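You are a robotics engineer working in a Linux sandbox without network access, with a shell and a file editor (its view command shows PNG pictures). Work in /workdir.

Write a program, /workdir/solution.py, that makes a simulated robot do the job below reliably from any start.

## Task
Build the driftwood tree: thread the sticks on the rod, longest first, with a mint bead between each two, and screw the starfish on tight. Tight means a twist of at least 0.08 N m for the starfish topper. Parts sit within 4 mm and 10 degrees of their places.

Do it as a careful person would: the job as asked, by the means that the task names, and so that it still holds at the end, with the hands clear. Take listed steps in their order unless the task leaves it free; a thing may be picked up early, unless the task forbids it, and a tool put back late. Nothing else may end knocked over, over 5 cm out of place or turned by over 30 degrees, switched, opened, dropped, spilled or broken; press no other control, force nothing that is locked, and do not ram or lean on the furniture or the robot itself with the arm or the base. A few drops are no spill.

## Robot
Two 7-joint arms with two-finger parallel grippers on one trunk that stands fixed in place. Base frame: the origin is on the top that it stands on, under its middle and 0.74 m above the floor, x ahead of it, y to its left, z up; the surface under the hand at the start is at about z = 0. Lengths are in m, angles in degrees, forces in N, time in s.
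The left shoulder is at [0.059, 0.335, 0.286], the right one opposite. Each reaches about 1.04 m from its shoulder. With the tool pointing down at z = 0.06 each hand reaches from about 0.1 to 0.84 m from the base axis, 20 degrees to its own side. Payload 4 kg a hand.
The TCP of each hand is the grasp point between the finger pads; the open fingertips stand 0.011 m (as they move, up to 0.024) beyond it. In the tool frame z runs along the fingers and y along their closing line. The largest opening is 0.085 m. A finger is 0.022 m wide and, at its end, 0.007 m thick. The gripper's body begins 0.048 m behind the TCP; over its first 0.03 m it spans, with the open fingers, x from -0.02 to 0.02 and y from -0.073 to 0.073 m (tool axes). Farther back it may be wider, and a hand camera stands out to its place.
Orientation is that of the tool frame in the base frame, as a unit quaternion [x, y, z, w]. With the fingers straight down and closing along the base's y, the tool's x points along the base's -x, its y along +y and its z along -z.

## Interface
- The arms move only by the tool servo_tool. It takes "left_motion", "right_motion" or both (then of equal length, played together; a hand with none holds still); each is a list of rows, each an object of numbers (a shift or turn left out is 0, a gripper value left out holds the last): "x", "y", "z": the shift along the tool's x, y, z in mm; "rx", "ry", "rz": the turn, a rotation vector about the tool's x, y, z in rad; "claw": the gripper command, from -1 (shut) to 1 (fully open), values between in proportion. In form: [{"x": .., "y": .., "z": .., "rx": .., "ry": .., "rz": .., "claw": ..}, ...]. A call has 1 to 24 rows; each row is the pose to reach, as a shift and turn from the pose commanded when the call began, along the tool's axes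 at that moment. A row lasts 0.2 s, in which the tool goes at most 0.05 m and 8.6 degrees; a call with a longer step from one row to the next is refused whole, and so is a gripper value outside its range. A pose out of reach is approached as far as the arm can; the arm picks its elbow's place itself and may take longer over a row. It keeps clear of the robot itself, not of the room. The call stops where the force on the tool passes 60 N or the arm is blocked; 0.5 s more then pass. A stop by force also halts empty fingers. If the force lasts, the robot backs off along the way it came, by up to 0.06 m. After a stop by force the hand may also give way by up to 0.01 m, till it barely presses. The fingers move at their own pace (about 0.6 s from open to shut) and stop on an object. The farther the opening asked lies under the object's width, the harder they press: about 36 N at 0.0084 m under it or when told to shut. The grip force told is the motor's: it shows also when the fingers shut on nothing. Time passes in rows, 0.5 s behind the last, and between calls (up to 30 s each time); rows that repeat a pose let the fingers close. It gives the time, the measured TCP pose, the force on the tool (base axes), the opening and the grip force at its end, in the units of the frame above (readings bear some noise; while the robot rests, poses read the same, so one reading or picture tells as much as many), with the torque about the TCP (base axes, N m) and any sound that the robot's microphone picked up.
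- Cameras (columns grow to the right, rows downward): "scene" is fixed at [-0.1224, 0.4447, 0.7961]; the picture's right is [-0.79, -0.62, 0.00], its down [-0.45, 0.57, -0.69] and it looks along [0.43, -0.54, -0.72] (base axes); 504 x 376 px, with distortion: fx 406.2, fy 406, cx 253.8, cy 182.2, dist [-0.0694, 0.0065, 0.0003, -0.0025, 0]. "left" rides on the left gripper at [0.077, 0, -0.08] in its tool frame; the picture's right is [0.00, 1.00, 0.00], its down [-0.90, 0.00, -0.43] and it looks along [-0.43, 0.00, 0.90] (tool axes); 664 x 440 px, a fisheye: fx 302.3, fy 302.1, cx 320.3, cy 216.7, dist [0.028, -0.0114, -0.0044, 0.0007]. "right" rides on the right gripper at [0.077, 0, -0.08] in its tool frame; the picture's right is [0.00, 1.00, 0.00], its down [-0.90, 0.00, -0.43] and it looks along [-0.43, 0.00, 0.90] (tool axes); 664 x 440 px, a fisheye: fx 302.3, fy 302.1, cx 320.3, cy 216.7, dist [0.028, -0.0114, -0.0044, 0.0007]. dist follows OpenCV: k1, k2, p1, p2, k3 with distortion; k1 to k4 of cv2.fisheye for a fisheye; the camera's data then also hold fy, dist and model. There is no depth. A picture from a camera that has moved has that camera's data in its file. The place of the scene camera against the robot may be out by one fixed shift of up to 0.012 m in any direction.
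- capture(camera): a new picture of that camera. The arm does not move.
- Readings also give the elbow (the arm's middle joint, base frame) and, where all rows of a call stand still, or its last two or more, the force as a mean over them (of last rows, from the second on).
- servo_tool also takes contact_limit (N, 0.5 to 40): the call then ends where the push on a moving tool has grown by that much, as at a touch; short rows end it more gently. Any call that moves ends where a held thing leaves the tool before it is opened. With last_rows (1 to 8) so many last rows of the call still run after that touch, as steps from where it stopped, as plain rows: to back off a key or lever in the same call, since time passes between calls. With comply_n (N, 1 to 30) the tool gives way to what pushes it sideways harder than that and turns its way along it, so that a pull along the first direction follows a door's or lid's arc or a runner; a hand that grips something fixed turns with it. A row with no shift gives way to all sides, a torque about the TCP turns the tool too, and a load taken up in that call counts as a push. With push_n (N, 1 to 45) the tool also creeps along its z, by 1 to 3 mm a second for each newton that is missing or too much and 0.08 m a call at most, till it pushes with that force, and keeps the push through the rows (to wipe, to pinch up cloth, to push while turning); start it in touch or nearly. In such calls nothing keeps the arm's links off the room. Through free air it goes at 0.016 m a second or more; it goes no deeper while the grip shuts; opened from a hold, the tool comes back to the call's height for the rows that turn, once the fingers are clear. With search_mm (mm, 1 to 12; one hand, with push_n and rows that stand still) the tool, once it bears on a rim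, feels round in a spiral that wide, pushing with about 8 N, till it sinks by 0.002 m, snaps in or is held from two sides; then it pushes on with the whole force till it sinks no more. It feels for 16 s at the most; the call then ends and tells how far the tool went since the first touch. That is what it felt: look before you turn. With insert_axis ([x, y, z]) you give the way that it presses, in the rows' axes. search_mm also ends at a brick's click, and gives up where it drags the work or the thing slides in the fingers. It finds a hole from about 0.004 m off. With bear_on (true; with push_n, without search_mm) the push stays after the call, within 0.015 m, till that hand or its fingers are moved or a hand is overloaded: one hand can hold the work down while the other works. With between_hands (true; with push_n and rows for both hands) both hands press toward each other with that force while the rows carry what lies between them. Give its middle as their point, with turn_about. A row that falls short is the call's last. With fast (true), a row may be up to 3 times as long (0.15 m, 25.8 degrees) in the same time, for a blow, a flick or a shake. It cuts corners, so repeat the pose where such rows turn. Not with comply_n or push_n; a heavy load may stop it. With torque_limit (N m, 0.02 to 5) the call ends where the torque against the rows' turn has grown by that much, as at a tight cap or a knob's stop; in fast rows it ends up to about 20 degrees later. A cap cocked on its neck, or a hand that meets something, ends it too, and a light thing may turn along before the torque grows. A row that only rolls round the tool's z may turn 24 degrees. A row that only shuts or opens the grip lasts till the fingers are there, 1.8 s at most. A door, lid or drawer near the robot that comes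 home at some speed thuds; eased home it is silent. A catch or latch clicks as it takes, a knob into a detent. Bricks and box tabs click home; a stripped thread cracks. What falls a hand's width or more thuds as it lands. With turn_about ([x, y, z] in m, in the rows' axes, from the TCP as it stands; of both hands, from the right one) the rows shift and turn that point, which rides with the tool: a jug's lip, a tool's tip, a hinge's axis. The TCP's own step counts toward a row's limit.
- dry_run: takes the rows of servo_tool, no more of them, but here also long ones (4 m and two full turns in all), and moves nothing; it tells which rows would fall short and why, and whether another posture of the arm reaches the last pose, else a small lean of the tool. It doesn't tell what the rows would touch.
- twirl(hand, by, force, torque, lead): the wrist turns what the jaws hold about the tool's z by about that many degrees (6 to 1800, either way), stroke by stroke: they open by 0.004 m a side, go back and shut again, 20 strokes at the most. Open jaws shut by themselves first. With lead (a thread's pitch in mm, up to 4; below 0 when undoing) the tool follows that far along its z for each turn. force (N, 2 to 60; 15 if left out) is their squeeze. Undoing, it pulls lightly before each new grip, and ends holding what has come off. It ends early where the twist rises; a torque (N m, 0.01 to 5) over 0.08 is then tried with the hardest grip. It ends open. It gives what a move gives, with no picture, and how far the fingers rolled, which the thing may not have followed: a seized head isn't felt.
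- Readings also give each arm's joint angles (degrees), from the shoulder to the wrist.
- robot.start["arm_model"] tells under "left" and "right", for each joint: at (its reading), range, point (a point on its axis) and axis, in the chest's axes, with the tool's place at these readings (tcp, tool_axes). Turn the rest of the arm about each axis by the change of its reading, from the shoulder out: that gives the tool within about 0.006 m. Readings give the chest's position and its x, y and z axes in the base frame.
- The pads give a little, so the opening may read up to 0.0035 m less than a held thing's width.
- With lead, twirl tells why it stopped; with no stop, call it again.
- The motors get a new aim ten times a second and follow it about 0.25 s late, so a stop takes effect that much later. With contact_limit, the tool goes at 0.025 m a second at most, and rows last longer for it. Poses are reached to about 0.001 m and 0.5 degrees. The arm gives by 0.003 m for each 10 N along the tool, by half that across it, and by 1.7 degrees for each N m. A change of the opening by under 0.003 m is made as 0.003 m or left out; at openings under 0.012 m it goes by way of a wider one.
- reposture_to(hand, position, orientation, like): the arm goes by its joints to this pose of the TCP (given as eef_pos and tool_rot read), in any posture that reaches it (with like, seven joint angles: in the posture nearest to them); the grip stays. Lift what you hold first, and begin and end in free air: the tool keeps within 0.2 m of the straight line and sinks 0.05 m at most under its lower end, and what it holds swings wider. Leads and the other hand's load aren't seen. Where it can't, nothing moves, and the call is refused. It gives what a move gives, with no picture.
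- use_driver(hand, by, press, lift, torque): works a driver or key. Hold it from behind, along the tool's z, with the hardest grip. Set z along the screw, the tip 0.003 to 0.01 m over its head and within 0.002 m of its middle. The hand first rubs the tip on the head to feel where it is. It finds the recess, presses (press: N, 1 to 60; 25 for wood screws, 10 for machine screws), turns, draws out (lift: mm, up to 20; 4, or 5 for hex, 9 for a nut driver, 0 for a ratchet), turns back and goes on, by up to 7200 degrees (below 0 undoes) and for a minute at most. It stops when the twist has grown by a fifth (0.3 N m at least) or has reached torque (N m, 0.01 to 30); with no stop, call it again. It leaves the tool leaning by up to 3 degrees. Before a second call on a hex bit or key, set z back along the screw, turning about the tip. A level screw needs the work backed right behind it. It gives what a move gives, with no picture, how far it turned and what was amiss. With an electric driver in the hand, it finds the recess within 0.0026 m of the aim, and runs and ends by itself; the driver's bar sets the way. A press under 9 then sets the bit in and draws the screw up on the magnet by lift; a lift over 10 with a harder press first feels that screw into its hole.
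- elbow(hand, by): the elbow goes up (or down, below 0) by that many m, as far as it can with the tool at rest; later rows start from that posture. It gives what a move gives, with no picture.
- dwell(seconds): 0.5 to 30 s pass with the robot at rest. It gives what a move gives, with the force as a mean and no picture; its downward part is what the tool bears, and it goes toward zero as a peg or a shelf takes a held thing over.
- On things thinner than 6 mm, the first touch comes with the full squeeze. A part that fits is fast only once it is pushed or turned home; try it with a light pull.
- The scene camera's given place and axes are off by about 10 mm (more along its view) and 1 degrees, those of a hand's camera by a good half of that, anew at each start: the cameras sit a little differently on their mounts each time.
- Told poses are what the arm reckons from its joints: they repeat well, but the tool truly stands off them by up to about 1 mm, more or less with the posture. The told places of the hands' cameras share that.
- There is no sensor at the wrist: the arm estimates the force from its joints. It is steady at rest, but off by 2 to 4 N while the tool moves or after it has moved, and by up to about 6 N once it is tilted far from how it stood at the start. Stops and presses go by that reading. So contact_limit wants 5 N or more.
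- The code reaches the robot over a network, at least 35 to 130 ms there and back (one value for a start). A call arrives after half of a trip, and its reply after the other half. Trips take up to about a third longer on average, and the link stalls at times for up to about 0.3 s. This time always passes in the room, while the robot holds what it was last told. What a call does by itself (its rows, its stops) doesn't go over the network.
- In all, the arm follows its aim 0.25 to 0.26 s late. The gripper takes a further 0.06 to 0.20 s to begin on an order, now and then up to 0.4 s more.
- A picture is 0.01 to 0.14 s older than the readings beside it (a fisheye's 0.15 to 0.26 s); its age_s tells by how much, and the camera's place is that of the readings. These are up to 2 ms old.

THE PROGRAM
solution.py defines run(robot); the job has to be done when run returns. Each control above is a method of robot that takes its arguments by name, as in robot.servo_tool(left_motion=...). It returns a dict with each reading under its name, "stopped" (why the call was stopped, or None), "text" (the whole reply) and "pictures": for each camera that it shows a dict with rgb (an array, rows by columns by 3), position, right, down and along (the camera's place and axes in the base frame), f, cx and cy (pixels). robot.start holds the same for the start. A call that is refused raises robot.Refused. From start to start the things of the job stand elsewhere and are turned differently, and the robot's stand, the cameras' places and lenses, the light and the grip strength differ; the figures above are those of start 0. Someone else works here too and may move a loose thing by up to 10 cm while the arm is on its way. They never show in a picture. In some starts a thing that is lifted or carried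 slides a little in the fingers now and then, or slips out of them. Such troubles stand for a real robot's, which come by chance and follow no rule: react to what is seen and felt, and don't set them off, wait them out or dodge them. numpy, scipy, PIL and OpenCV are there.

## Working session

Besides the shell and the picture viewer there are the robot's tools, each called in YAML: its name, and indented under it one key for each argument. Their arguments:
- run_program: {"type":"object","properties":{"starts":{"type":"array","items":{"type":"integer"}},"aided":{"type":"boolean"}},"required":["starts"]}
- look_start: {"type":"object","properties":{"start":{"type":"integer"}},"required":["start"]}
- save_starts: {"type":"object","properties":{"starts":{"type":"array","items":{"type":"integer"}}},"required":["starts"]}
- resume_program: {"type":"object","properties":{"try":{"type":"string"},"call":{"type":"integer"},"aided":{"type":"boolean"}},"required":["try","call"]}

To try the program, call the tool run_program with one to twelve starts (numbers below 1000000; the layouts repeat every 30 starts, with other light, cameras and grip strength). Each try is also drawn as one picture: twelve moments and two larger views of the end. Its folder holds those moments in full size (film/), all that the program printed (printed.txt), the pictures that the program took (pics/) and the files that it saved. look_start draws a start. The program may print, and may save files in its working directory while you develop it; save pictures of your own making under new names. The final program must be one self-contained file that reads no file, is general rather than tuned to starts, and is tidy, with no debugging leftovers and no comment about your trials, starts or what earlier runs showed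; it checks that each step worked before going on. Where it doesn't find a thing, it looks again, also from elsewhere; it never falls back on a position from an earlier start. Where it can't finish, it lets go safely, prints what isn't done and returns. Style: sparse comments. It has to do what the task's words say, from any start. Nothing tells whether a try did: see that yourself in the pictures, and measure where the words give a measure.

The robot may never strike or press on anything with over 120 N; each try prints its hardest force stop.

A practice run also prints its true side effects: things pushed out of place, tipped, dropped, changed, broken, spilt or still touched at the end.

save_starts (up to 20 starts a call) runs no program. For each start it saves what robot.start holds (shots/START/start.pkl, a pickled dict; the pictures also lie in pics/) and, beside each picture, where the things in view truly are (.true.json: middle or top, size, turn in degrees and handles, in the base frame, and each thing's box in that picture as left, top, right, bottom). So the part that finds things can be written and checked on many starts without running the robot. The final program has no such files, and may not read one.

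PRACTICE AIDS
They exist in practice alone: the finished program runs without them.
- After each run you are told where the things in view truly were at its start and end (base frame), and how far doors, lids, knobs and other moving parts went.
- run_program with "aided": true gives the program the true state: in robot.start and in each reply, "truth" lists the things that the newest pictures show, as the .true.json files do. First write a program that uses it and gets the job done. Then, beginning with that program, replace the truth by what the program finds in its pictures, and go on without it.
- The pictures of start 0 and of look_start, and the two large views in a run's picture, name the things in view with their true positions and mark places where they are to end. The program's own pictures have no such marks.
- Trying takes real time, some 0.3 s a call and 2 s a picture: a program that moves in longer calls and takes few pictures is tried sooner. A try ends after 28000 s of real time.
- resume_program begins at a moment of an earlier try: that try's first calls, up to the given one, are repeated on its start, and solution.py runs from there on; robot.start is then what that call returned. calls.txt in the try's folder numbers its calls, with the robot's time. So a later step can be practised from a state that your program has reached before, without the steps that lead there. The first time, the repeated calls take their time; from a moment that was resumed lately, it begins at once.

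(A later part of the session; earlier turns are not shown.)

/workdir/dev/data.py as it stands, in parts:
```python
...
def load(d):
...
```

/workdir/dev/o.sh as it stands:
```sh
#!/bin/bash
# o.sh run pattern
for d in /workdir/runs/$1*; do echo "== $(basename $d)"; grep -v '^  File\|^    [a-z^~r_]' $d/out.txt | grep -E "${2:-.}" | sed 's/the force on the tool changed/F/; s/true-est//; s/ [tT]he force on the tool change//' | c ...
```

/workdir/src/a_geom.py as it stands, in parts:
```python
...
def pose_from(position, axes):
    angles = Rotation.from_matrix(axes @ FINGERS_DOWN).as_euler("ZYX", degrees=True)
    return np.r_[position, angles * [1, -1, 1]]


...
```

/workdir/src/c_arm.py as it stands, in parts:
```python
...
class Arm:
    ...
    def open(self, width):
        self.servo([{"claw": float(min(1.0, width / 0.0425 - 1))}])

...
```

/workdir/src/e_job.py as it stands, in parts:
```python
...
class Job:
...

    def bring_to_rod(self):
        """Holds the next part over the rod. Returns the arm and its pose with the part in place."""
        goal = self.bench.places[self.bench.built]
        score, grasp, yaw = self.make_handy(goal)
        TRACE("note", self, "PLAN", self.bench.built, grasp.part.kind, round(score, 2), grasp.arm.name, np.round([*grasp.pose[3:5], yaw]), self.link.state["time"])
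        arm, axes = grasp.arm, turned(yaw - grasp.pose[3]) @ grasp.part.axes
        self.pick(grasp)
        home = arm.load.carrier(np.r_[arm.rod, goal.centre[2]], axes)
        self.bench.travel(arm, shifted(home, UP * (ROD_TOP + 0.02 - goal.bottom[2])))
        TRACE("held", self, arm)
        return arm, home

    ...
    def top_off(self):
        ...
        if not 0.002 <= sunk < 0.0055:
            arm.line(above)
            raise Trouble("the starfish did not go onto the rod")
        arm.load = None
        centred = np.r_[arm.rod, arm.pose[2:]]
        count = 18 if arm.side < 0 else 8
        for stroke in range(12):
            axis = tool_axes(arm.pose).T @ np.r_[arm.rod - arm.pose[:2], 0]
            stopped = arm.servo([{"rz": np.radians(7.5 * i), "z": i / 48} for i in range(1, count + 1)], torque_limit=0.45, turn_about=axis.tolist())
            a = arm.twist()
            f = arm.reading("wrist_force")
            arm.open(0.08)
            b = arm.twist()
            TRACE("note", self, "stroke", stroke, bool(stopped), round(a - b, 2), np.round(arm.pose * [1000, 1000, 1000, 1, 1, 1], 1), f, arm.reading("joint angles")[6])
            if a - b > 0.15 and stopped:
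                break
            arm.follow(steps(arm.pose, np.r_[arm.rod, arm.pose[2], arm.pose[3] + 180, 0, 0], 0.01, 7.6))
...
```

```bash
cd /workdir; dev/o.sh 019 'stroke|rim|sunk|TROUBLE|RESCUE|heard|fit|stock|inspected|put' 230
```

```text
== 019_start61
  fit starfish [382.8  31.8  44. ] [108.   0.   0.] True misfit 0.09
  #25 stock bea22(40,-183) bea22(40,-239) bea22(109,-195) bea22(96,-268) bea22(41,-293) sta54(114,2) sti65(33,149) sti90(-19,-234) sti115(-84,200) sti140(90,205) sti165(-79,-213) sti190(-24,215)
  #164 TROUBLE the bead is not between the fingers
  fit starfish [382.7  32.   44. ] [108.   0.   0.] True misfit 0.08
  #184 stock bea22(40,-294) bea22(65,-196) sta54(114,2) sti65(33,150) sti90(-19,-233)
  #258 misfit 0.05 [-1.  -0.3  0. ]
  #271 rim 0.0 sunk 2.9 
  #275 stroke 0 False 0.01 [268.1  29.3 249.3  29.8  -0.1   0.1] [-2.4  0.3  1.7] 90.2
  #281 stroke 1 False 0.0 [268.3  29.8 249.2  30.1   0.1   0.1] [-1.9  4.4  2.5] 89.9
  #287 stroke 2 False 0.01 [269.1  27.9 248.8  29.9  -0.3  -0.4] [-4.1  1.  -0.4] 89.8
  #293 stroke 3 False 0.02 [267.9  29.1 248.2  29.9   0.1   0.1] [1.8 1.4 1.6] 89.5
  #299 stroke 4 False 0.11 [267.9  28.5 247.6  29.9  -0.    0. ] [-0.2  3.1  1.5] 89.9
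  #305 stroke 5 False 0.16 [268.8  29.1 246.9  30.    0.    0.1] [-1.4  1.6  1.5] 90.2
  #311 stroke 6 False 0.02 [268.8  28.9 246.3  29.9   0.    0.1] [-1.2  1.4  1.4] 89.3
  #317 stroke 7 False -0.03 [268.7  30.  245.8  29.9  -0.4  -0. ] [-0.7 -0.3  1.4] 90.0
  #323 stroke 8 False 0.2 [269.3  28.7 245.9  29.9   0.1  -0.1] [-1.2  1.4  0.2] 89.4
  #329 stroke 9 False -0.08 [268.6  29.4 245.   29.9   0.3  -0.2] [-0.1 -0.6 -0.2] 89.3
  #335 stroke 10 False -0.09 [268.1  28.3 244.4  29.8  -0.1   0.1] [1.1 2.  0.8] 89.9
  #341 stroke 11 False 0.08 [268.4  29.5 243.7  30.2  -0.   -0.1] [-0.2 -1.3 -0.2] 89.7
== 019_start63
  fit starfish [ 430.  -116.1   44. ] [-6.  0.  0.] True misfit 0.16
  #26 stock bea22(40,-185) bea22(40,-241) bea22(95,-211) bea22(83,-269) bea22(52,-313) sta54(111,-97) sti65(33,149) sti90(-20,-235) sti115(-84,199) sti140(90,204) sti165(-80,-215) sti190(-24,214)
  #179 TROUBLE the right hand was stopped: stopped in row 1 (right hand): the held thing left the tool; the commanded pose is now the measured one
  fit starfish [ 430.7 -116.6   44. ] [176.   0.   0.] True misfit 0.17
  #200 stock bea22(52,-312) sta54(112,-97) sti65(33,149) sti90(-19,-235)
  #255 misfit 0.04 [-1.1 -0.3  0. ]
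  #269 rim 0.0 sunk 2.9 
  #273 stroke 0 False 0.0 [318.1 -18.1 249.1 135.1  -0.   -0.3] [-0.7 -4.3 -2. ] -94.4
  #279 stroke 1 False -0.02 [318.4 -19.8 248.3 135.5   0.1  -0.1] [-1.3 -2.2 -2.2] -94.0
  #285 stroke 2 False -0.01 [318.  -19.2 248.2 135.1   0.   -0.1] [ 0.4 -0.6 -0.6] -94.5
  #291 stroke 3 False -0.01 [318.3 -19.6 247.5 135.4  -0.    0.1] [ 0.1 -2.4 -0.2] -93.9
  #297 stroke 4 False -0.02 [317.7 -19.1 246.7 135.3   0.1  -0.1] [ 0.3 -0.2 -1. ] -93.9
  #303 stroke 5 False -0.02 [318.  -19.1 246.4 135.3  -0.3   0. ] [-0.8 -0.8 -0.4] -94.0
  #309 stroke 6 False -0.02 [318.1 -19.1 245.7 135.4   0.1   0. ] [-0.8 -0.8 -1.8] -93.6
  #315 stroke 7 False -0.02 [318.  -19.  245.6 135.4   0.   -0.1] [-0.5 -1.  -2.2] -93.7
  #321 stroke 8 False -0.07 [318.4 -21.1 244.5 135.3  -0.1   0.1] [-1.8  3.6 -1.3] -93.8
  #327 stroke 9 False -0.02 [319.1 -20.1 244.4 135.3  -0.    0. ] [-0.3 -1.6 -1.5] -93.5
  #333 stroke 10 False 0.0 [318.4 -19.5 243.8 135.4   0.3  -0. ] [-1.6 -0.7 -1.9] -93.3
  #339 stroke 11 True -0.15 [ 318.9  -19.5  243.7 -170.6   -0.     0. ] [-1.3 -0.6 -1.3] -42.6
== 019_start78
  fit starfish [426.   74.6  27.5] [74. 22. 54.] False misfit 0.22
  #26 stock bea22(38,-238) bea22(93,-208) bea22(38,-183) bea22(93,-269) bea22(38,-293) sta54(156,44,T56) sti65(33,150) sti90(-12,-224) sti115(-84,200) sti140(80,196) sti165(-80,-214) sti190(-24,214)
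  fit starfish [427.6  75.3  27.6] [80. 14. 57.] False misfit 0.15
  #38 inspected:  [-0.1 -0.7 -0.6] yaw 0 tilt 55
  #38 RESCUE starfish right [-10.  25.   0.] 0.035 roll 90
  #43 misfit 0.2 [-0.6  1.1  0. ]
  #51 put:  [ 5.5 -2.4 -8.6] yaw -72 tilt 72
  fit starfish [ 384.4 -109.8   19.9] [147. -10.  96.] False misfit 0.14
  #74 stock bea22(93,-268) bea22(38,-238) bea22(93,-208) bea22(38,-293) bea22(38,-183) sta54(115,-139,T95) sti65(33,149) sti90(-12,-224) sti115(-84,199) sti140(80,197) sti165(-81,-214) sti190(-23,215)
  fit starfish [ 384.2 -110.    19.2] [148. -10.  94.] False misfit 0.14
  #86 inspected:  [ 0.1 -0.   0.8] yaw 0 tilt 91
  #86 RESCUE starfish right [-122.   15.    0.] 0.035 roll 90
  #89 misfit 0.17 [0.3 0.  0. ]
  #97 put:  [0.1 0.4 1.5] yaw 1 tilt 88
  fit starfish [ 369.3 -111.    19.5] [165. -12.  96.] False misfit 0.12
  #119 stock bea22(93,-209) bea22(38,-238) bea22(38,-293) bea22(93,-268) bea22(38,-184) sta54(100,-140,T96) sti65(33,149) sti90(-12,-224) sti115(-84,199) sti140(80,197) sti165(-81,-213) sti190(-24,215)
  fit starfish [ 369.4 -111.3   18.9] [166. -11.  95.] False misfit 0.12
  #131 inspected:  [-0.5 -0.7  1.1] yaw 0 tilt 91
  #131 RESCUE starfish right [-104.   45.    0.] 0.035 roll 0
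  #134 misfit 0.1 [ 0.5 -0.9  0. ]
  #142 put:  [ 1.9  0.5 -0.6] yaw 1 tilt 3
  fit starfish [287.9 305.   44. ] [63.  0.  0.] True misfit 0.13
  #165 stock bea22(38,-293) bea22(38,-238) bea22(93,-268) bea22(93,-209) bea22(37,-184) sta54(18,275) sti65(33,149) sti90(-12,-225) sti115(-84,200) sti140(80,196) sti165(-81,-214) sti190(-24,215)
  #364 misfit 0.05 [-0.8  1.3  0. ]
  #378 rim -0.3 sunk 2.9 
  #382 stroke 0 False 0.02 [268.   30.2 248.9 135.   -0.2  -0.2] [-0.6 -5.   2.3] -107.0
  #388 stroke 1 False -0.02 [269.8  30.3 248.4 134.8   0.2   0.1] [-1.5 -2.5  1.6] -106.1
  #394 stroke 2 False 0.0 [269.2  30.  247.8 135.1   0.1   0. ] [-2.9 -0.9  1.5] -105.9
  #400 stroke 3 False -0.05 [268.4  30.3 247.2 134.8  -0.3   0. ] [ 1.1 -0.1  1.4] -106.5
  #406 stroke 4 False -0.02 [267.7  30.2 246.8 135.    0.1  -0.2] [ 0.9 -0.5  2.1] -106.0
  #412 stroke 5 False -0.01 [268.   29.7 246.3 134.9  -0.    0. ] [ 1.7 -1.1  1.9] -105.9
  #418 stroke 6 False 0.03 [268.5  31.  245.8 135.2   0.2  -0.2] [-1.3 -2.8  1.5] -105.4
  #424 stroke 7 False -0.02 [268.1  30.2 245.4 135.2   0.    0.3] [ 1.1 -0.6  0.8] -105.5
  #430 stroke 8 False -0.01 [267.5  30.6 245.1 135.2  -0.2   0.2] [1.1 0.1 1.1] -105.9
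  #436 stroke 9 False 0.01 [268.8  29.4 244.2 135.    0.1  -0.1] [-0.1  2.2  1.5] -105.5
  #442 stroke 10 False 0.05 [268.6  30.4 244.1 134.8  -0.1  -0. ] [-2.3 -1.5  2.1] -106.0
  #448 stroke 11 True -0.09 [268.2  29.6 243.6 177.5  -0.1   0.2] [ 0.4 -0.2  1.5] -66.1
== 019_start80
  fit starfish [ 479.4 -122.4   21.9] [ 89. -10.  72.] False misfit 0.32
  #26 stock bea22(39,-185) bea22(39,-240) bea22(94,-210) bea22(39,-295) bea22(94,-270) sta54(162,-152,T71) sti65(30,135) sti90(-20,-235) sti115(-101,190) sti140(90,204) sti165(-79,-215) sti190(-24,214)
  fit starfish [ 478.9 -123.2   25.1] [80. 16. 58.] False misfit 0.21
  #40 inspected:  [-0.2 -0.6 -0.1] yaw -1 tilt 53
  #40 RESCUE starfish right [-9. 35. -1.] 0.035 roll 90
  #44 misfit 0.35 [0.8 0.8 0. ]
  #49 TROUBLE the starfish slipped out of the fingers
  fit starfish [ 476.1 -111.5    4.7] [149.  14.  99.] False misfit 0.28
  #69 stock bea22(94,-269) bea22(39,-240) bea22(94,-210) bea22(39,-294) bea22(39,-185) sta54(158,-141,T98) sti65(30,134) sti90(-19,-235) sti115(-101,189) sti140(90,205) sti165(-80,-215) sti190(-24,215)
  fit starfish [ 475.4 -111.7    8.5] [149.   9.  95.] False misfit 0.27
  #81 inspected:  [-0.9 -0.4 -0.5] yaw 0 tilt 91
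  #81 TROUBLE no hand can get at the starfish
  fit starfish [ 475.8 -111.4    4.9] [149.  12.  97.] False misfit 0.29
  #101 stock bea22(94,-210) bea22(39,-239) bea22(39,-295) bea22(94,-269) bea22(39,-185) sta54(158,-141,T97) sti65(30,134) sti90(-20,-235) sti115(-101,190) sti140(90,204) sti165(-80,-215) sti190(-24,215)
  fit starfish [ 475.5 -111.7    8.9] [149.  10.  95.] False misfit 0.27
  #113 inspected:  [-0.9 -0.4 -0.9] yaw 0 tilt 91
  #113 TROUBLE no hand can get at the starfish
  fit starfish [ 475.8 -112.     4.4] [149.  15. 100.] False misfit 0.30
  #133 stock bea22(39,-239) bea22(39,-295) bea22(94,-270) bea22(94,-210) bea22(39,-185) sta54(158,-142,T99) sti65(30,134) sti90(-20,-235) sti115(-101,190) sti140(90,204) sti165(-80,-215) sti190(-25,215)
  fit starfish [ 475.4 -111.7    8.6] [149.  10.  95.] False misfit 0.27
  #145 inspected:  [-0.9 -0.5 -0.6] yaw 0 tilt 91
  #145 TROUBLE no hand can get at the starfish
  fit starfish [ 476.  -111.5    3.3] [149.  10.  99.] False misfit 0.32
  #165 stock bea22(94,-210) bea22(94,-269) bea22(39,-240) bea22(39,-185) bea22(39,-294) sta54(158,-141,T99) sti65(30,135) sti90(-20,-235) sti115(-101,190) sti140(90,204) sti165(-80,-214) sti190(-24,215)
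  fit starfish [ 475.6 -111.6    8.7] [149.  10.  95.] False misfit 0.27
  #177 inspected:  [-0.8 -0.3 -0.7] yaw 0 tilt 91
  #177 TROUBLE no hand can get at the starfish
  fit starfish [ 476.1 -111.3    3.2] [149.  11.  97.] False misfit 0.29
  #199 stock bea22(39,-239) bea22(39,-294) bea22(94,-210) bea22(94,-269) bea22(39,-185) sta54(158,-141,T96) sti65(30,135) sti90(-20,-234) sti115(-101,190) sti140(90,204) sti165(-80,-215) sti190(-24,215)
  fit starfish [ 475.5 -111.8    8.3] [149.   9.  95.] False misfit 0.28
  #211 inspected:  [-0.8 -0.5 -0.3] yaw 0 tilt 91
  #211 TROUBLE no hand can get at the starfish
  fit starfish [ 475.8 -111.6    5.1] [149.  13.  99.] False misfit 0.30
  #232 stock bea22(94,-269) bea22(94,-209) bea22(39,-239) bea22(39,-294) bea22(39,-185) sta54(158,-141,T98) sti65(30,135) sti90(-20,-235) sti115(-101,190) sti140(90,205) sti165(-80,-215) sti190(-24,215)
  fit starfish [ 475.3 -111.6    8.5] [149.   9.  95.] False misfit 0.27
  #244 inspected:  [-1.1 -0.4 -0.5] yaw 0 tilt 91
  #244 TROUBLE no hand can get at the starfish
  fit starfish [ 476.3 -111.3    3. ] [149.  13.  98.] False misfit 0.29
  #266 stock bea22(94,-210) bea22(39,-239) bea22(39,-294) bea22(39,-185) bea22(94,-270) sta54(159,-141,T97) sti65(30,135) sti90(-19,-234) sti115(-101,190) sti140(90,205) sti165(-79,-214) sti190(-24,215)
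  fit starfish [ 475.3 -111.8    8.8] [149.  10.  95.] False misfit 0.27
  #278 inspected:  [-1.  -0.5 -0.8] yaw 0 tilt 91
  #278 TROUBLE no hand can get at the starfish
```

```bash
cd /workdir; cat dev/lg.py; python3 dev/lg.py runs/019_start63 326 344; ls runs/019_start63; tail -30 runs/019_start63/printed.txt | cut -c1-300
```

```text
import pickle,sys,numpy as np
exec(open('/workdir/src/a_geom.py').read())
np.set_printoptions(suppress=True,linewidth=220,precision=3)
L=pickle.load(open(sys.argv[1]+'/log.pkl','rb')); a,b=int(sys.argv[2]),int(sys.argv[3]); key=sys.argv[4] if len(sys.argv)>4 else None
h='left'
for l in L:
    A=l['args']
    if 'left_motion' in A: h='left'
    if 'right_motion' in A: h='right'
    if not a<=l['n']<=b: continue
    s=f"{l['n']} {l['call'][:5]} {'/'.join(l['where'][-5:-2])}"
    if h+'_eef_pos' in l:
        p=pose_from(l[h+'_eef_pos'],Rotation.from_quat(l[h+'_tool_rot']).as_matrix())
        s+=f" {h[0]} t{l['time']} n{len(A.get(h+'_motion',[]))} {np.round(p[:3]*1000,1)} {np.round(p[3:]).astype(int)} w{l[h+'_width']*1000:.1f} F{l[h+'_wrist_force']}"
        if key in (None,'J'): s+=f" J{np.round(l[h+'_joint angles']).astype(int)}"
        if l['stopped']: s+=' '+l['stopped'][:90]
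        s+=' '+' '.join(x[:110] for x in l['text'].split('\n') if not x.startswith(('left_','right_','chest','time','left joints','right joints','stopped')))
    if key and key!='J':
        for t in l.get('truth',[]):
            if key in t['name'] or key==str(t['size'][0]): s+=f" T{t['centre']} {t['yaw']} {t['tilt']}"
    print(s)
326 servo insist/top_off/open r t737.4 n1 [319.2 -20.1 244.4] [135   0   0] w80.9 F[-0.1, -1.3, -1.5] J[ 52  16   3  99  -1  64 -94] 
327 dwell run/insist/top_off r t738.6 n0 [319.1 -20.1 244.4] [135   0   0] w80.9 F[-0.1, -1.3, -1.5] J[ 52  16   3  99  -1  64 -94] 
328 servo insist/top_off/follow r t744.0 n24 [318.9 -19.5 244.6] [-45   0   0] w80.9 F[-1.6, -0.8, -2.2] J[ 28  20 -30  98  11  66  74] 
329 servo insist/top_off/shut r t745.7 n2 [318.6 -19.6 244.5] [-45   0   0] w16.1 F[-1.9, -0.9, -1.8] J[ 28  20 -30  98  11  66  74] 
330 servo run/insist/top_off r t751.1 n24 [318.3 -19.6 243.9] [135   0   0] w16.1 F[-1.7, -0.8, -1.8] J[ 52  17   3  99  -1  64 -93] 
331 dwell run/insist/top_off r t752.3 n0 [318.3 -19.6 243.9] [135   0   0] w16.1 F[-1.6, -0.7, -1.9] J[ 52  17   3  99  -1  64 -93] 
332 servo insist/top_off/open r t753.6 n1 [318.4 -19.5 243.8] [135   0   0] w80.1 F[-1.5, -0.6, -1.9] J[ 52  17   3  99  -1  64 -93] 
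333 dwell run/insist/top_off r t754.8 n0 [318.4 -19.5 243.8] [135   0   0] w80.1 F[-1.5, -0.6, -1.9] J[ 52  17   3  99  -1  64 -93] 
334 servo insist/top_off/follow r t760.2 n24 [318.2 -19.9 244. ] [-45   0   0] w80.1 F[0.5, 0.2, -1.4] J[ 28  20 -30  98  11  66  74] 
335 servo insist/top_off/shut r t761.8 n2 [318.5 -19.7 244. ] [-45   0   0] w16.1 F[0.8, 0.4, -1.2] J[ 28  20 -30  98  11  66  74] 
336 servo run/insist/top_off r t766.8 n24 [319.  -19.5 243.7] [-171    0    0] w15.6 F[-1.3, -0.6, -1.4] J[ 45  17  -6  99   2  64 -43] stopped in row 18 (right hand): the torque grew by the amount asked; the commanded pose is 
337 dwell run/insist/top_off r t768.0 n0 [319.  -19.5 243.7] [-171    0    0] w15.6 F[-1.3, -0.6, -1.3] J[ 45  17  -6  99   2  64 -43] 
338 servo insist/top_off/open r t769.4 n1 [318.9 -19.5 243.7] [-171    0    0] w80.3 F[-1.1, -0.6, -1.4] J[ 45  17  -6  99   2  64 -43] 
339 dwell run/insist/top_off r t770.5 n0 [318.9 -19.5 243.7] [-171    0    0] w80.3 F[-1.2, -0.5, -1.4] J[ 45  17  -6  99   2  64 -43] 
340 servo insist/top_off/follow r t775.9 n24 [319.  -19.7 243.2] [10  0  0] w80.3 F[-0.7, -0.7, -0.5] J[ 18  22 -45  98  17  66 122] 
341 servo insist/top_off/shut r t777.5 n2 [318.7 -19.6 243.9] [10  0  0] w15.6 F[-0.7, -0.6, -0.6] J[ 18  22 -45  98  17  66 122] 
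342 servo top_off/line/follow r t778.6 n3 [318.1 -19.5 323.5] [10  0  0] w15.6 F[-0.8, 0.1, -17.9] J[ 16  19 -46  87  14  80 126] 
343 captu run/insist/top_off
344 servo park/travel/follow r t783.2 n17 [ 379.7 -468.6  260.7] [-90   0   0] w15.6 F[0.0, -0.6, -15.8] J[-30   9  -8 106   2  65 112] 
calls.txt
film
film.png
log.pkl
out.txt
pics
printed.txt
solution.py
  #339 stroke 11 True -0.15 [ 318.9  -19.5  243.7 -170.6   -0.     0. ] [-1.3 -0.6 -1.3] -42.6
done
```

View /workdir/runs/019_start63/film.png

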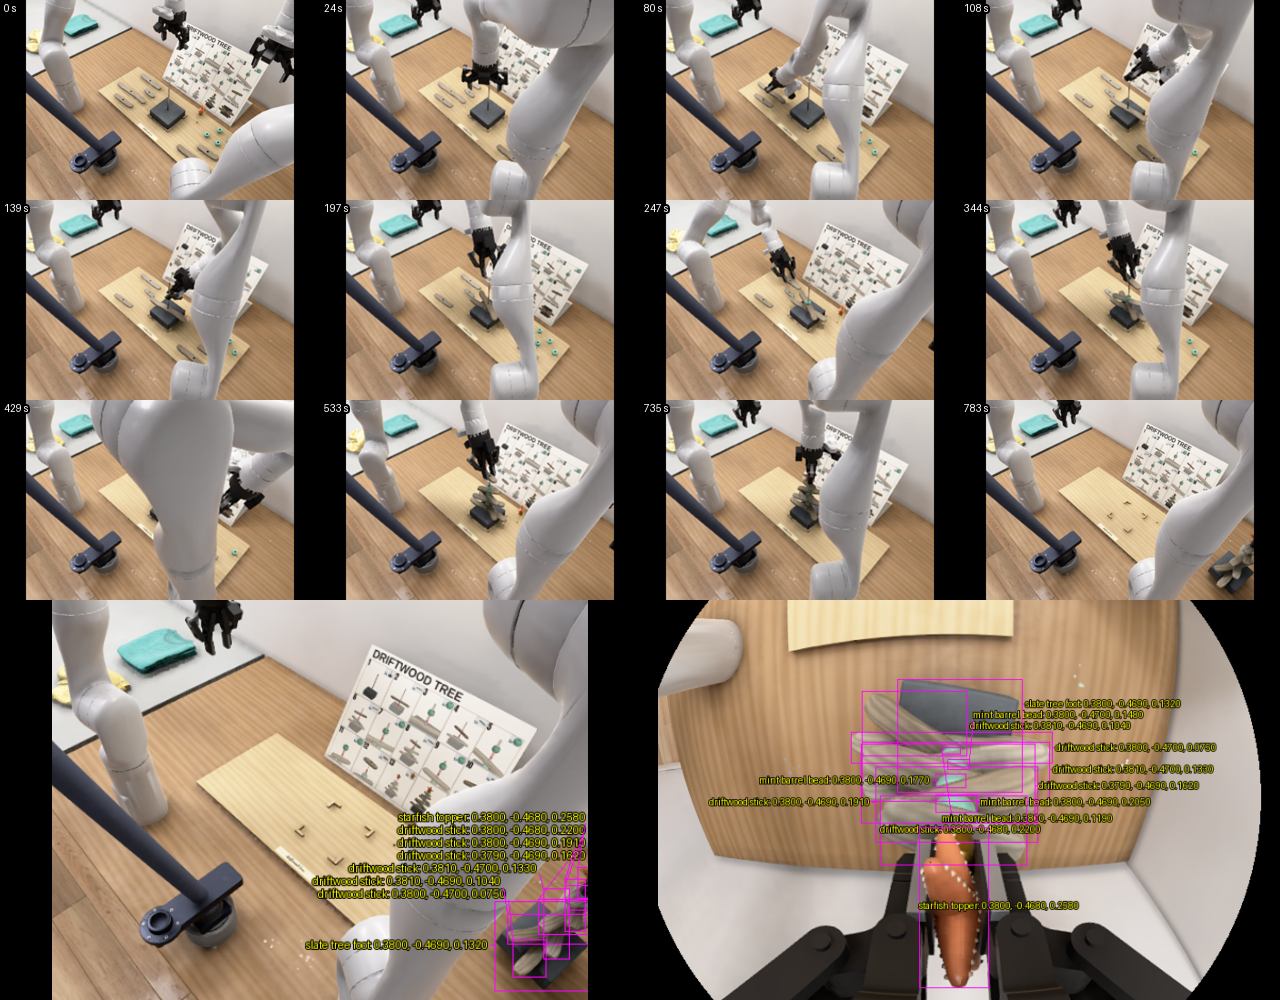

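```bash
cd /workdir; cat > dev/sc.py <<'EOF'
import pickle,sys,glob,numpy as np
exec(open('/workdir/src/a_geom.py').read())
np.set_printoptions(suppress=True,linewidth=220,precision=3)
for d in sys.argv[1:]:
    d=glob.glob('/workdir/runs/'+d.replace('_','_start'))[0]; print(d)
    L=pickle.load(open(d+'/log.pkl','rb')); h='left'; last=''
    for l in L:
        A=l['args']
        if 'left_motion' in A: h='left'
        if 'right_motion' in A: h='right'
        if not ({'top_off','screw_on','stroke'}&set(l['where'])) or 'bring_to_rod' in l['where'] or h+'_eef_pos' not in l: continue
        p=pose_from(l[h+'_eef_pos'],Rotation.from_quat(l[h+'_tool_rot']).as_matrix())
        T=[t for t in l.get('truth',[]) if 'star' in t['name']]; F=[t for t in l.get('truth',[]) if 'foot' in t['name']]
        s=f"{l['n']} {l['call'][:5]} z{p[2]*1000:.1f} y{p[3]:.0f} w{l[h+'_width']*1000:.1f} Tz{l[h+'_torque'][2]:.2f} "+(f"*{T[0]['centre'][2]} {T[0]['yaw']} t{T[0]['tilt']}" if T else '')+(f" foot{F[0]['yaw']}" if F else '')+(' STOP' if l['stopped'] else '')
        if 'torque_limit' in A: print(last); last=''
        if l['call']!='dwell': last+=s+' | '
        else: last+=f"({l[h+'_torque'][2]:.2f}) "
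    print(last)
EOF
python3 dev/sc.py 019_63 019_61 | cut -c1-330
```

```text
/workdir/runs/019_start63
263 servo z260.9 y-90 w16.1 Tz0.06 *0.259 -89.0 t0 foot-90.0 | 264 servo z252.3 y-90 w16.1 Tz0.20 *0.25 -89.0 t0 foot-90.0 | 265 servo z252.3 y-90 w16.1 Tz0.18 *0.25 -89.0 t0 foot-90.0 STOP | 266 servo z258.2 y-90 w16.1 Tz0.15 *0.256 -89.0 t0 foot-90.0 | 267 servo z261.3 y-90 w16.1 Tz0.20 *0.26 -89.0 t0 foot-90.0 | 268 servo z25
270 servo z248.8 y135 w16.1 Tz0.13 *0.247 136.0 t0 foot-90.0 | (0.14) 272 servo z249.0 y135 w80.1 Tz0.13 *0.247 136.0 t0 foot-90.0 | (0.14) 274 servo z248.9 y-45 w80.1 Tz0.29 *0.247 136.0 t0 foot-90.0 | 275 servo z248.8 y-45 w16.1 Tz0.27 *0.247 136.0 t0 foot-90.0 | 
276 servo z248.4 y135 w16.1 Tz0.18 *0.246 -44.0 t0 foot-90.0 | (0.16) 278 servo z248.3 y135 w80.1 Tz0.19 *0.246 -44.0 t0 foot-90.0 | (0.18) 280 servo z248.6 y-45 w80.1 Tz0.12 *0.246 -44.0 t0 foot-90.0 | 281 servo z248.8 y-45 w16.1 Tz0.10 *0.246 -44.0 t0 foot-90.0 | 
282 servo z248.3 y135 w16.1 Tz0.16 *0.246 136.0 t0 foot-90.0 | (0.14) 284 servo z248.2 y135 w80.3 Tz0.15 *0.246 136.0 t0 foot-90.0 | (0.15) 286 servo z247.9 y-45 w80.3 Tz0.07 *0.246 136.0 t0 foot-90.0 | 287 servo z248.2 y-45 w16.1 Tz0.04 *0.246 136.0 t0 foot-90.0 | 
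288 servo z247.6 y135 w16.1 Tz0.24 *0.245 -44.0 t0 foot-90.0 | (0.24) 290 servo z247.5 y135 w80.9 Tz0.26 *0.245 -44.0 t0 foot-90.0 | (0.25) 292 servo z247.3 y-45 w80.9 Tz0.10 *0.245 -44.0 t0 foot-90.0 | 293 servo z247.6 y-45 w16.1 Tz0.13 *0.245 -44.0 t0 foot-90.0 | 
294 servo z246.8 y135 w16.1 Tz0.18 *0.245 136.0 t0 foot-90.0 | (0.18) 296 servo z246.7 y135 w80.1 Tz0.20 *0.245 136.0 t0 foot-90.0 | (0.20) 298 servo z247.2 y-45 w80.1 Tz0.20 *0.245 136.0 t0 foot-90.0 | 299 servo z247.1 y-45 w16.1 Tz0.21 *0.245 136.0 t0 foot-90.0 | 
300 servo z246.5 y135 w16.1 Tz0.30 *0.244 -44.0 t0 foot-90.0 | (0.29) 302 servo z246.4 y135 w80.3 Tz0.31 *0.244 -44.0 t0 foot-90.0 | (0.31) 304 servo z246.2 y-45 w80.3 Tz0.06 *0.244 -44.0 t0 foot-90.0 | 305 servo z246.2 y-45 w16.1 Tz0.01 *0.244 -44.0 t0 foot-90.0 | 
306 servo z245.8 y135 w16.1 Tz0.20 *0.244 136.0 t0 foot-90.0 | (0.19) 308 servo z245.7 y135 w80.1 Tz0.21 *0.244 136.0 t0 foot-90.0 | (0.21) 310 servo z246.3 y-45 w80.1 Tz0.18 *0.244 136.0 t0 foot-90.0 | 311 servo z246.1 y-45 w16.1 Tz0.17 *0.244 136.0 t0 foot-90.0 | 
312 servo z245.7 y135 w16.1 Tz0.19 *0.243 -43.0 t0 foot-90.0 | (0.19) 314 servo z245.6 y135 w80.3 Tz0.20 *0.243 -43.0 t0 foot-90.0 | (0.21) 316 servo z245.2 y-45 w80.3 Tz0.29 *0.243 -43.0 t0 foot-90.0 | 317 servo z245.4 y-45 w16.1 Tz0.27 *0.243 -43.0 t0 foot-90.0 | 
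318 servo z244.9 y135 w16.1 Tz0.24 *0.243 137.0 t0 foot-90.0 | (0.21) 320 servo z244.6 y135 w80.1 Tz0.28 *0.243 137.0 t0 foot-90.0 | (0.28) 322 servo z245.1 y-45 w80.1 Tz0.39 *0.243 137.0 t0 foot-90.0 | 323 servo z244.9 y-45 w16.1 Tz0.39 *0.243 137.0 t0 foot-90.0 | 
324 servo z244.4 y135 w16.1 Tz0.07 *0.242 -43.0 t0 foot-90.0 | (0.06) 326 servo z244.4 y135 w80.9 Tz0.09 *0.242 -43.0 t0 foot-90.0 | (0.08) 328 servo z244.6 y-45 w80.9 Tz0.24 *0.242 -43.0 t0 foot-90.0 | 329 servo z244.5 y-45 w16.1 Tz0.23 *0.242 -43.0 t0 foot-90.0 | 
330 servo z243.9 y135 w16.1 Tz0.13 *0.242 137.0 t0 foot-90.0 | (0.13) 332 servo z243.8 y135 w80.1 Tz0.13 *0.242 137.0 t0 foot-90.0 | (0.13) 334 servo z244.0 y-45 w80.1 Tz0.19 *0.242 137.0 t0 foot-90.0 | 335 servo z244.0 y-45 w16.1 Tz0.18 *0.242 137.0 t0 foot-90.0 | 
336 servo z243.7 y-171 w15.6 Tz-0.11 *0.242 24.0 t0 foot-91.0 STOP | (0.02) 338 servo z243.7 y-171 w80.3 Tz0.17 *0.242 24.0 t0 foot-90.0 | (0.17) 340 servo z243.2 y10 w80.3 Tz0.21 *0.242 24.0 t0 foot-90.0 | 341 servo z243.9 y10 w15.6 Tz0.13 *0.242 24.0 t0 foot-90.0 | 342 servo z323.5 y10 w15.6 Tz0.20 *0.321 24.0 t0 foot-90.0 | 
/workdir/runs/019_start61
266 servo z262.0 y90 w16.0 Tz0.07 *0.26 -90.0 t1 foot-90.0 | 267 servo z252.7 y90 w16.0 Tz0.10 *0.25 -90.0 t1 foot-90.0 STOP | 268 servo z258.9 y90 w16.0 Tz0.04 *0.256 -90.0 t1 foot-90.0 | 269 servo z261.1 y90 w16.0 Tz-0.08 *0.259 -90.0 t1 foot-90.0 | 270 servo z251.1 y90 w16.0 Tz-0.08 *0.249 -90.0 t1 foot-90.0 | 271 servo z249.
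272 servo z249.6 y30 w16.0 Tz-0.13 *0.247 -150.0 t0 foot-90.0 | (-0.14) 274 servo z249.3 y30 w80.0 Tz-0.15 *0.247 -150.0 t0 foot-90.0 | (-0.15) 276 servo z250.2 y-150 w80.0 Tz-0.01 *0.247 -150.0 t0 foot-90.0 | 277 servo z249.6 y-150 w16.0 Tz-0.13 *0.247 -150.0 t0 foot-90.0 | 
278 servo z249.2 y30 w16.0 Tz-0.02 *0.247 31.0 t0 foot-90.0 | (-0.04) 280 servo z249.2 y30 w80.4 Tz-0.04 *0.247 30.0 t0 foot-90.0 | (-0.04) 282 servo z249.0 y-150 w80.4 Tz-0.08 *0.247 30.0 t0 foot-90.0 | 283 servo z248.8 y-150 w16.0 Tz-0.19 *0.247 30.0 t0 foot-90.0 | 
284 servo z248.3 y30 w16.0 Tz-0.08 *0.246 -149.0 t0 foot-90.0 | (-0.07) 286 servo z248.8 y30 w80.8 Tz-0.08 *0.246 -149.0 t0 foot-90.0 | (-0.08) 288 servo z248.5 y-150 w80.8 Tz-0.02 *0.246 -149.0 t0 foot-90.0 | 289 servo z248.7 y-150 w16.0 Tz-0.04 *0.246 -149.0 t0 foot-90.0 | 
290 servo z248.2 y30 w16.0 Tz0.00 *0.246 31.0 t0 foot-90.0 | (0.01) 292 servo z248.2 y30 w80.0 Tz-0.02 *0.246 31.0 t0 foot-90.0 | (-0.01) 294 servo z247.7 y-150 w80.0 Tz-0.03 *0.246 31.0 t0 foot-90.0 | 295 servo z247.7 y-150 w16.0 Tz0.03 *0.246 31.0 t0 foot-90.0 | 
296 servo z247.2 y30 w16.0 Tz0.13 *0.245 -149.0 t0 foot-90.0 | (0.13) 298 servo z247.6 y30 w80.8 Tz0.01 *0.245 -148.0 t0 foot-90.0 | (0.02) 300 servo z247.5 y-150 w80.8 Tz-0.06 *0.245 -148.0 t0 foot-90.0 | 301 servo z247.5 y-150 w16.0 Tz-0.06 *0.245 -148.0 t0 foot-90.0 | 
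302 servo z247.0 y30 w16.0 Tz-0.04 *0.245 32.0 t0 foot-90.0 | (-0.03) 304 servo z246.8 y30 w80.0 Tz-0.19 *0.245 32.0 t0 foot-90.0 | (-0.19) 306 servo z246.9 y-150 w80.0 Tz-0.10 *0.245 32.0 t0 foot-90.0 | 307 servo z246.9 y-150 w16.0 Tz-0.07 *0.245 32.0 t0 foot-90.0 | 
308 servo z246.4 y30 w16.0 Tz0.05 *0.244 -148.0 t0 foot-90.0 | (0.05) 310 servo z246.2 y30 w80.8 Tz0.03 *0.244 -148.0 t0 foot-90.0 | (0.03) 312 servo z246.5 y-150 w80.8 Tz-0.06 *0.244 -148.0 t0 foot-90.0 | 313 servo z246.5 y-150 w16.0 Tz-0.08 *0.244 -148.0 t0 foot-90.0 | 
314 servo z245.9 y30 w16.0 Tz-0.04 *0.244 32.0 t0 foot-90.0 | (-0.04) 316 servo z245.8 y30 w80.8 Tz-0.01 *0.244 32.0 t0 foot-90.0 | (-0.01) 318 servo z245.7 y-150 w80.8 Tz0.02 *0.244 32.0 t0 foot-90.0 | 319 servo z246.2 y-150 w16.0 Tz0.04 *0.244 32.0 t0 foot-90.0 | 
320 servo z245.7 y30 w16.0 Tz0.05 *0.243 -148.0 t0 foot-90.0 | (0.06) 322 servo z245.9 y30 w80.0 Tz-0.13 *0.243 -148.0 t0 foot-90.0 | (-0.14) 324 servo z245.7 y-150 w80.0 Tz-0.02 *0.243 -148.0 t0 foot-90.0 | 325 servo z245.6 y-150 w16.0 Tz0.02 *0.243 -148.0 t0 foot-90.0 | 
326 servo z245.0 y30 w16.0 Tz-0.05 *0.243 32.0 t0 foot-90.0 | (-0.05) 328 servo z245.0 y30 w80.0 Tz0.03 *0.243 32.0 t0 foot-90.0 | (0.03) 330 servo z245.0 y-150 w80.0 Tz-0.07 *0.243 32.0 t0 foot-90.0 | 331 servo z245.1 y-150 w16.0 Tz-0.03 *0.243 32.0 t0 foot-90.0 | 
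332 servo z244.5 y30 w16.0 Tz-0.15 *0.242 -147.0 t0 foot-90.0 | (-0.15) 334 servo z244.4 y30 w80.0 Tz-0.06 *0.242 -147.0 t0 foot-90.0 | (-0.06) 336 servo z244.2 y-150 w80.0 Tz-0.02 *0.242 -147.0 t0 foot-90.0 | 337 servo z244.2 y-150 w16.0 Tz0.10 *0.242 -147.0 t0 foot-90.0 | 
338 servo z243.7 y30 w16.0 Tz0.23 *0.242 46.0 t0 foot-90.0 | (0.12) 340 servo z243.7 y30 w80.8 Tz0.03 *0.242 46.0 t0 foot-90.0 | (0.04) 342 servo z244.0 y-150 w80.8 Tz0.17 *0.242 46.0 t0 foot-90.0 | 343 servo z244.1 y-150 w16.0 Tz0.19 *0.242 46.0 t0 foot-90.0 | 344 servo z323.0 y-150 w16.0 Tz0.01 *0.32 45.0 t0 foot-90.0 | 
```

```bash
cd /workdir; for d in runs/*; do n=$(grep -c -i "torque_limit\|twirl" $d/calls.txt); [ $n -gt 0 ] && echo $d $n; done; head -5 runs/019_start63/calls.txt; grep -l "torque_limit\|twirl" runs/*/solution.py | tr '\n' ' '
```

```text
1 1.2 s servo_tool
2 2.3 s servo_tool
3 5.5 s servo_tool
4 6.1 s capture
5 9.3 s servo_tool
runs/007_start5/solution.py runs/008_start5/solution.py runs/009_start5/solution.py runs/010_start5/solution.py runs/015_start0/solution.py runs/016_start32/solution.py runs/016_start39/solution.py runs/016_start41/solution.py runs/016_start42/solution.py runs/016_start44/solution.py runs/016_start48/solution.py runs/016_start49/solution.py runs/016_start53/solution.py runs/016_start57/solution.py runs/016_start59/solution.py runs/017_start61/solution.py runs/017_start63/solution.py runs/017_start64/solution.py runs/017_start66/solution.py runs/018_start61/solution.py runs/018_start69/solution.py runs/018_start75/solution.py runs/018_start78/solution.py runs/019_start61/solution.py runs/019_start63/solution.py runs/019_start78/solution.py runs/019_start80/solution.py grep: runs/003_start18/calls.txt: No such file or directory
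bash: [: -gt: unary operator expected
```

```bash
cd /workdir; grep -l -i "stroke\|twirl\|tight" runs/*/printed.txt | tr '\n' ' '; python3 - <<'EOF'
import pickle
L=pickle.load(open('/workdir/runs/019_start63/log.pkl','rb'))
for l in L:
    if l['n'] in (336,337): print(l['text']); print([t for t in l['truth'] if 'star' in t['name']])
EOF
```

```text
runs/019_start61/printed.txt runs/019_start63/printed.txt runs/019_start78/printed.txt time: 766.8
left_eef_pos: [0.3797, 0.4312, 0.2604]
left_tool_rot: [-0.707, 0.707, 0.001, 0.001]
left_wrist_force: [-1.7, -0.7, -3.7]
left_torque: [0.06, -0.24, -0.2]
left_width: 0.038
left_gripper_force: 0.1
left_joint angles: [-7.7, 6.7, 11.1, 108.6, -1.3, 64.8, 109.4]
left_elbow: [0.1091, 0.3421, 0.7039]
right_eef_pos: [0.319, -0.0195, 0.2437]
right_tool_rot: [0.997, 0.078, 0.0, 0.0]
right_wrist_force: [-1.3, -0.6, -1.4]
right_torque: [0.32, 0.2, -0.11]
right_width: 0.0156
right_gripper_force: 40.4
right_joint angles: [45.4, 16.9, -5.9, 98.7, 1.9, 64.5, -42.9]
right_elbow: [0.1489, -0.247, 0.6889]
right joints allow a turn about the tool's z of: [140.0, -280.0]
chest position: [0.0001, -0.0, 0.2857]
chest axes: [[1.0, 0.0, 0.0], [0.0, 1.0, 0.0], [0.0, 0.0, 1.0]]
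stopped in row 18 (right hand): the torque grew by the amount asked; the commanded pose is now the measured one
[{'name': 'starfish topper', 'centre': [0.318, -0.02, 0.242], 'size': [0.054, 0.016, 0.064], 'yaw': 24.0, 'tilt': 0, 'foot_top_z': [0.21, 0.274]}]
time: 768.0
left_eef_pos: [0.3797, 0.4312, 0.2604]
left_tool_rot: [-0.707, 0.707, 0.001, 0.001]
left_wrist_force: [-1.7, -0.7, -3.8]
left_mean force: [-1.73, -0.71, -3.76]
left_torque: [0.06, -0.24, -0.2]
left_width: 0.038
left_gripper_force: 0.1
left_joint angles: [-7.7, 6.7, 11.1, 108.6, -1.3, 64.8, 109.4]
left_elbow: [0.1091, 0.3421, 0.7039]
right_eef_pos: [0.319, -0.0195, 0.2437]
right_tool_rot: [0.997, 0.081, 0.0, 0.0]
right_wrist_force: [-1.3, -0.6, -1.3]
right_mean force: [-1.31, -0.56, -1.35]
right_torque: [0.32, 0.19, 0.02]
right_width: 0.0156
right_gripper_force: 39.2
right_joint angles: [45.4, 16.9, -6.0, 98.7, 1.9, 64.5, -42.6]
right_elbow: [0.1489, -0.247, 0.6889]
chest position: [0.0001, -0.0, 0.2857]
chest axes: [[1.0, 0.0, 0.0], [0.0, 1.0, 0.0], [0.0, 0.0, 1.0]]
[{'name': 'starfish topper', 'centre': [0.318, -0.02, 0.242], 'size': [0.054, 0.016, 0.064], 'yaw': 24.0, 'tilt': 0, 'foot_top_z': [0.21, 0.274]}]
```

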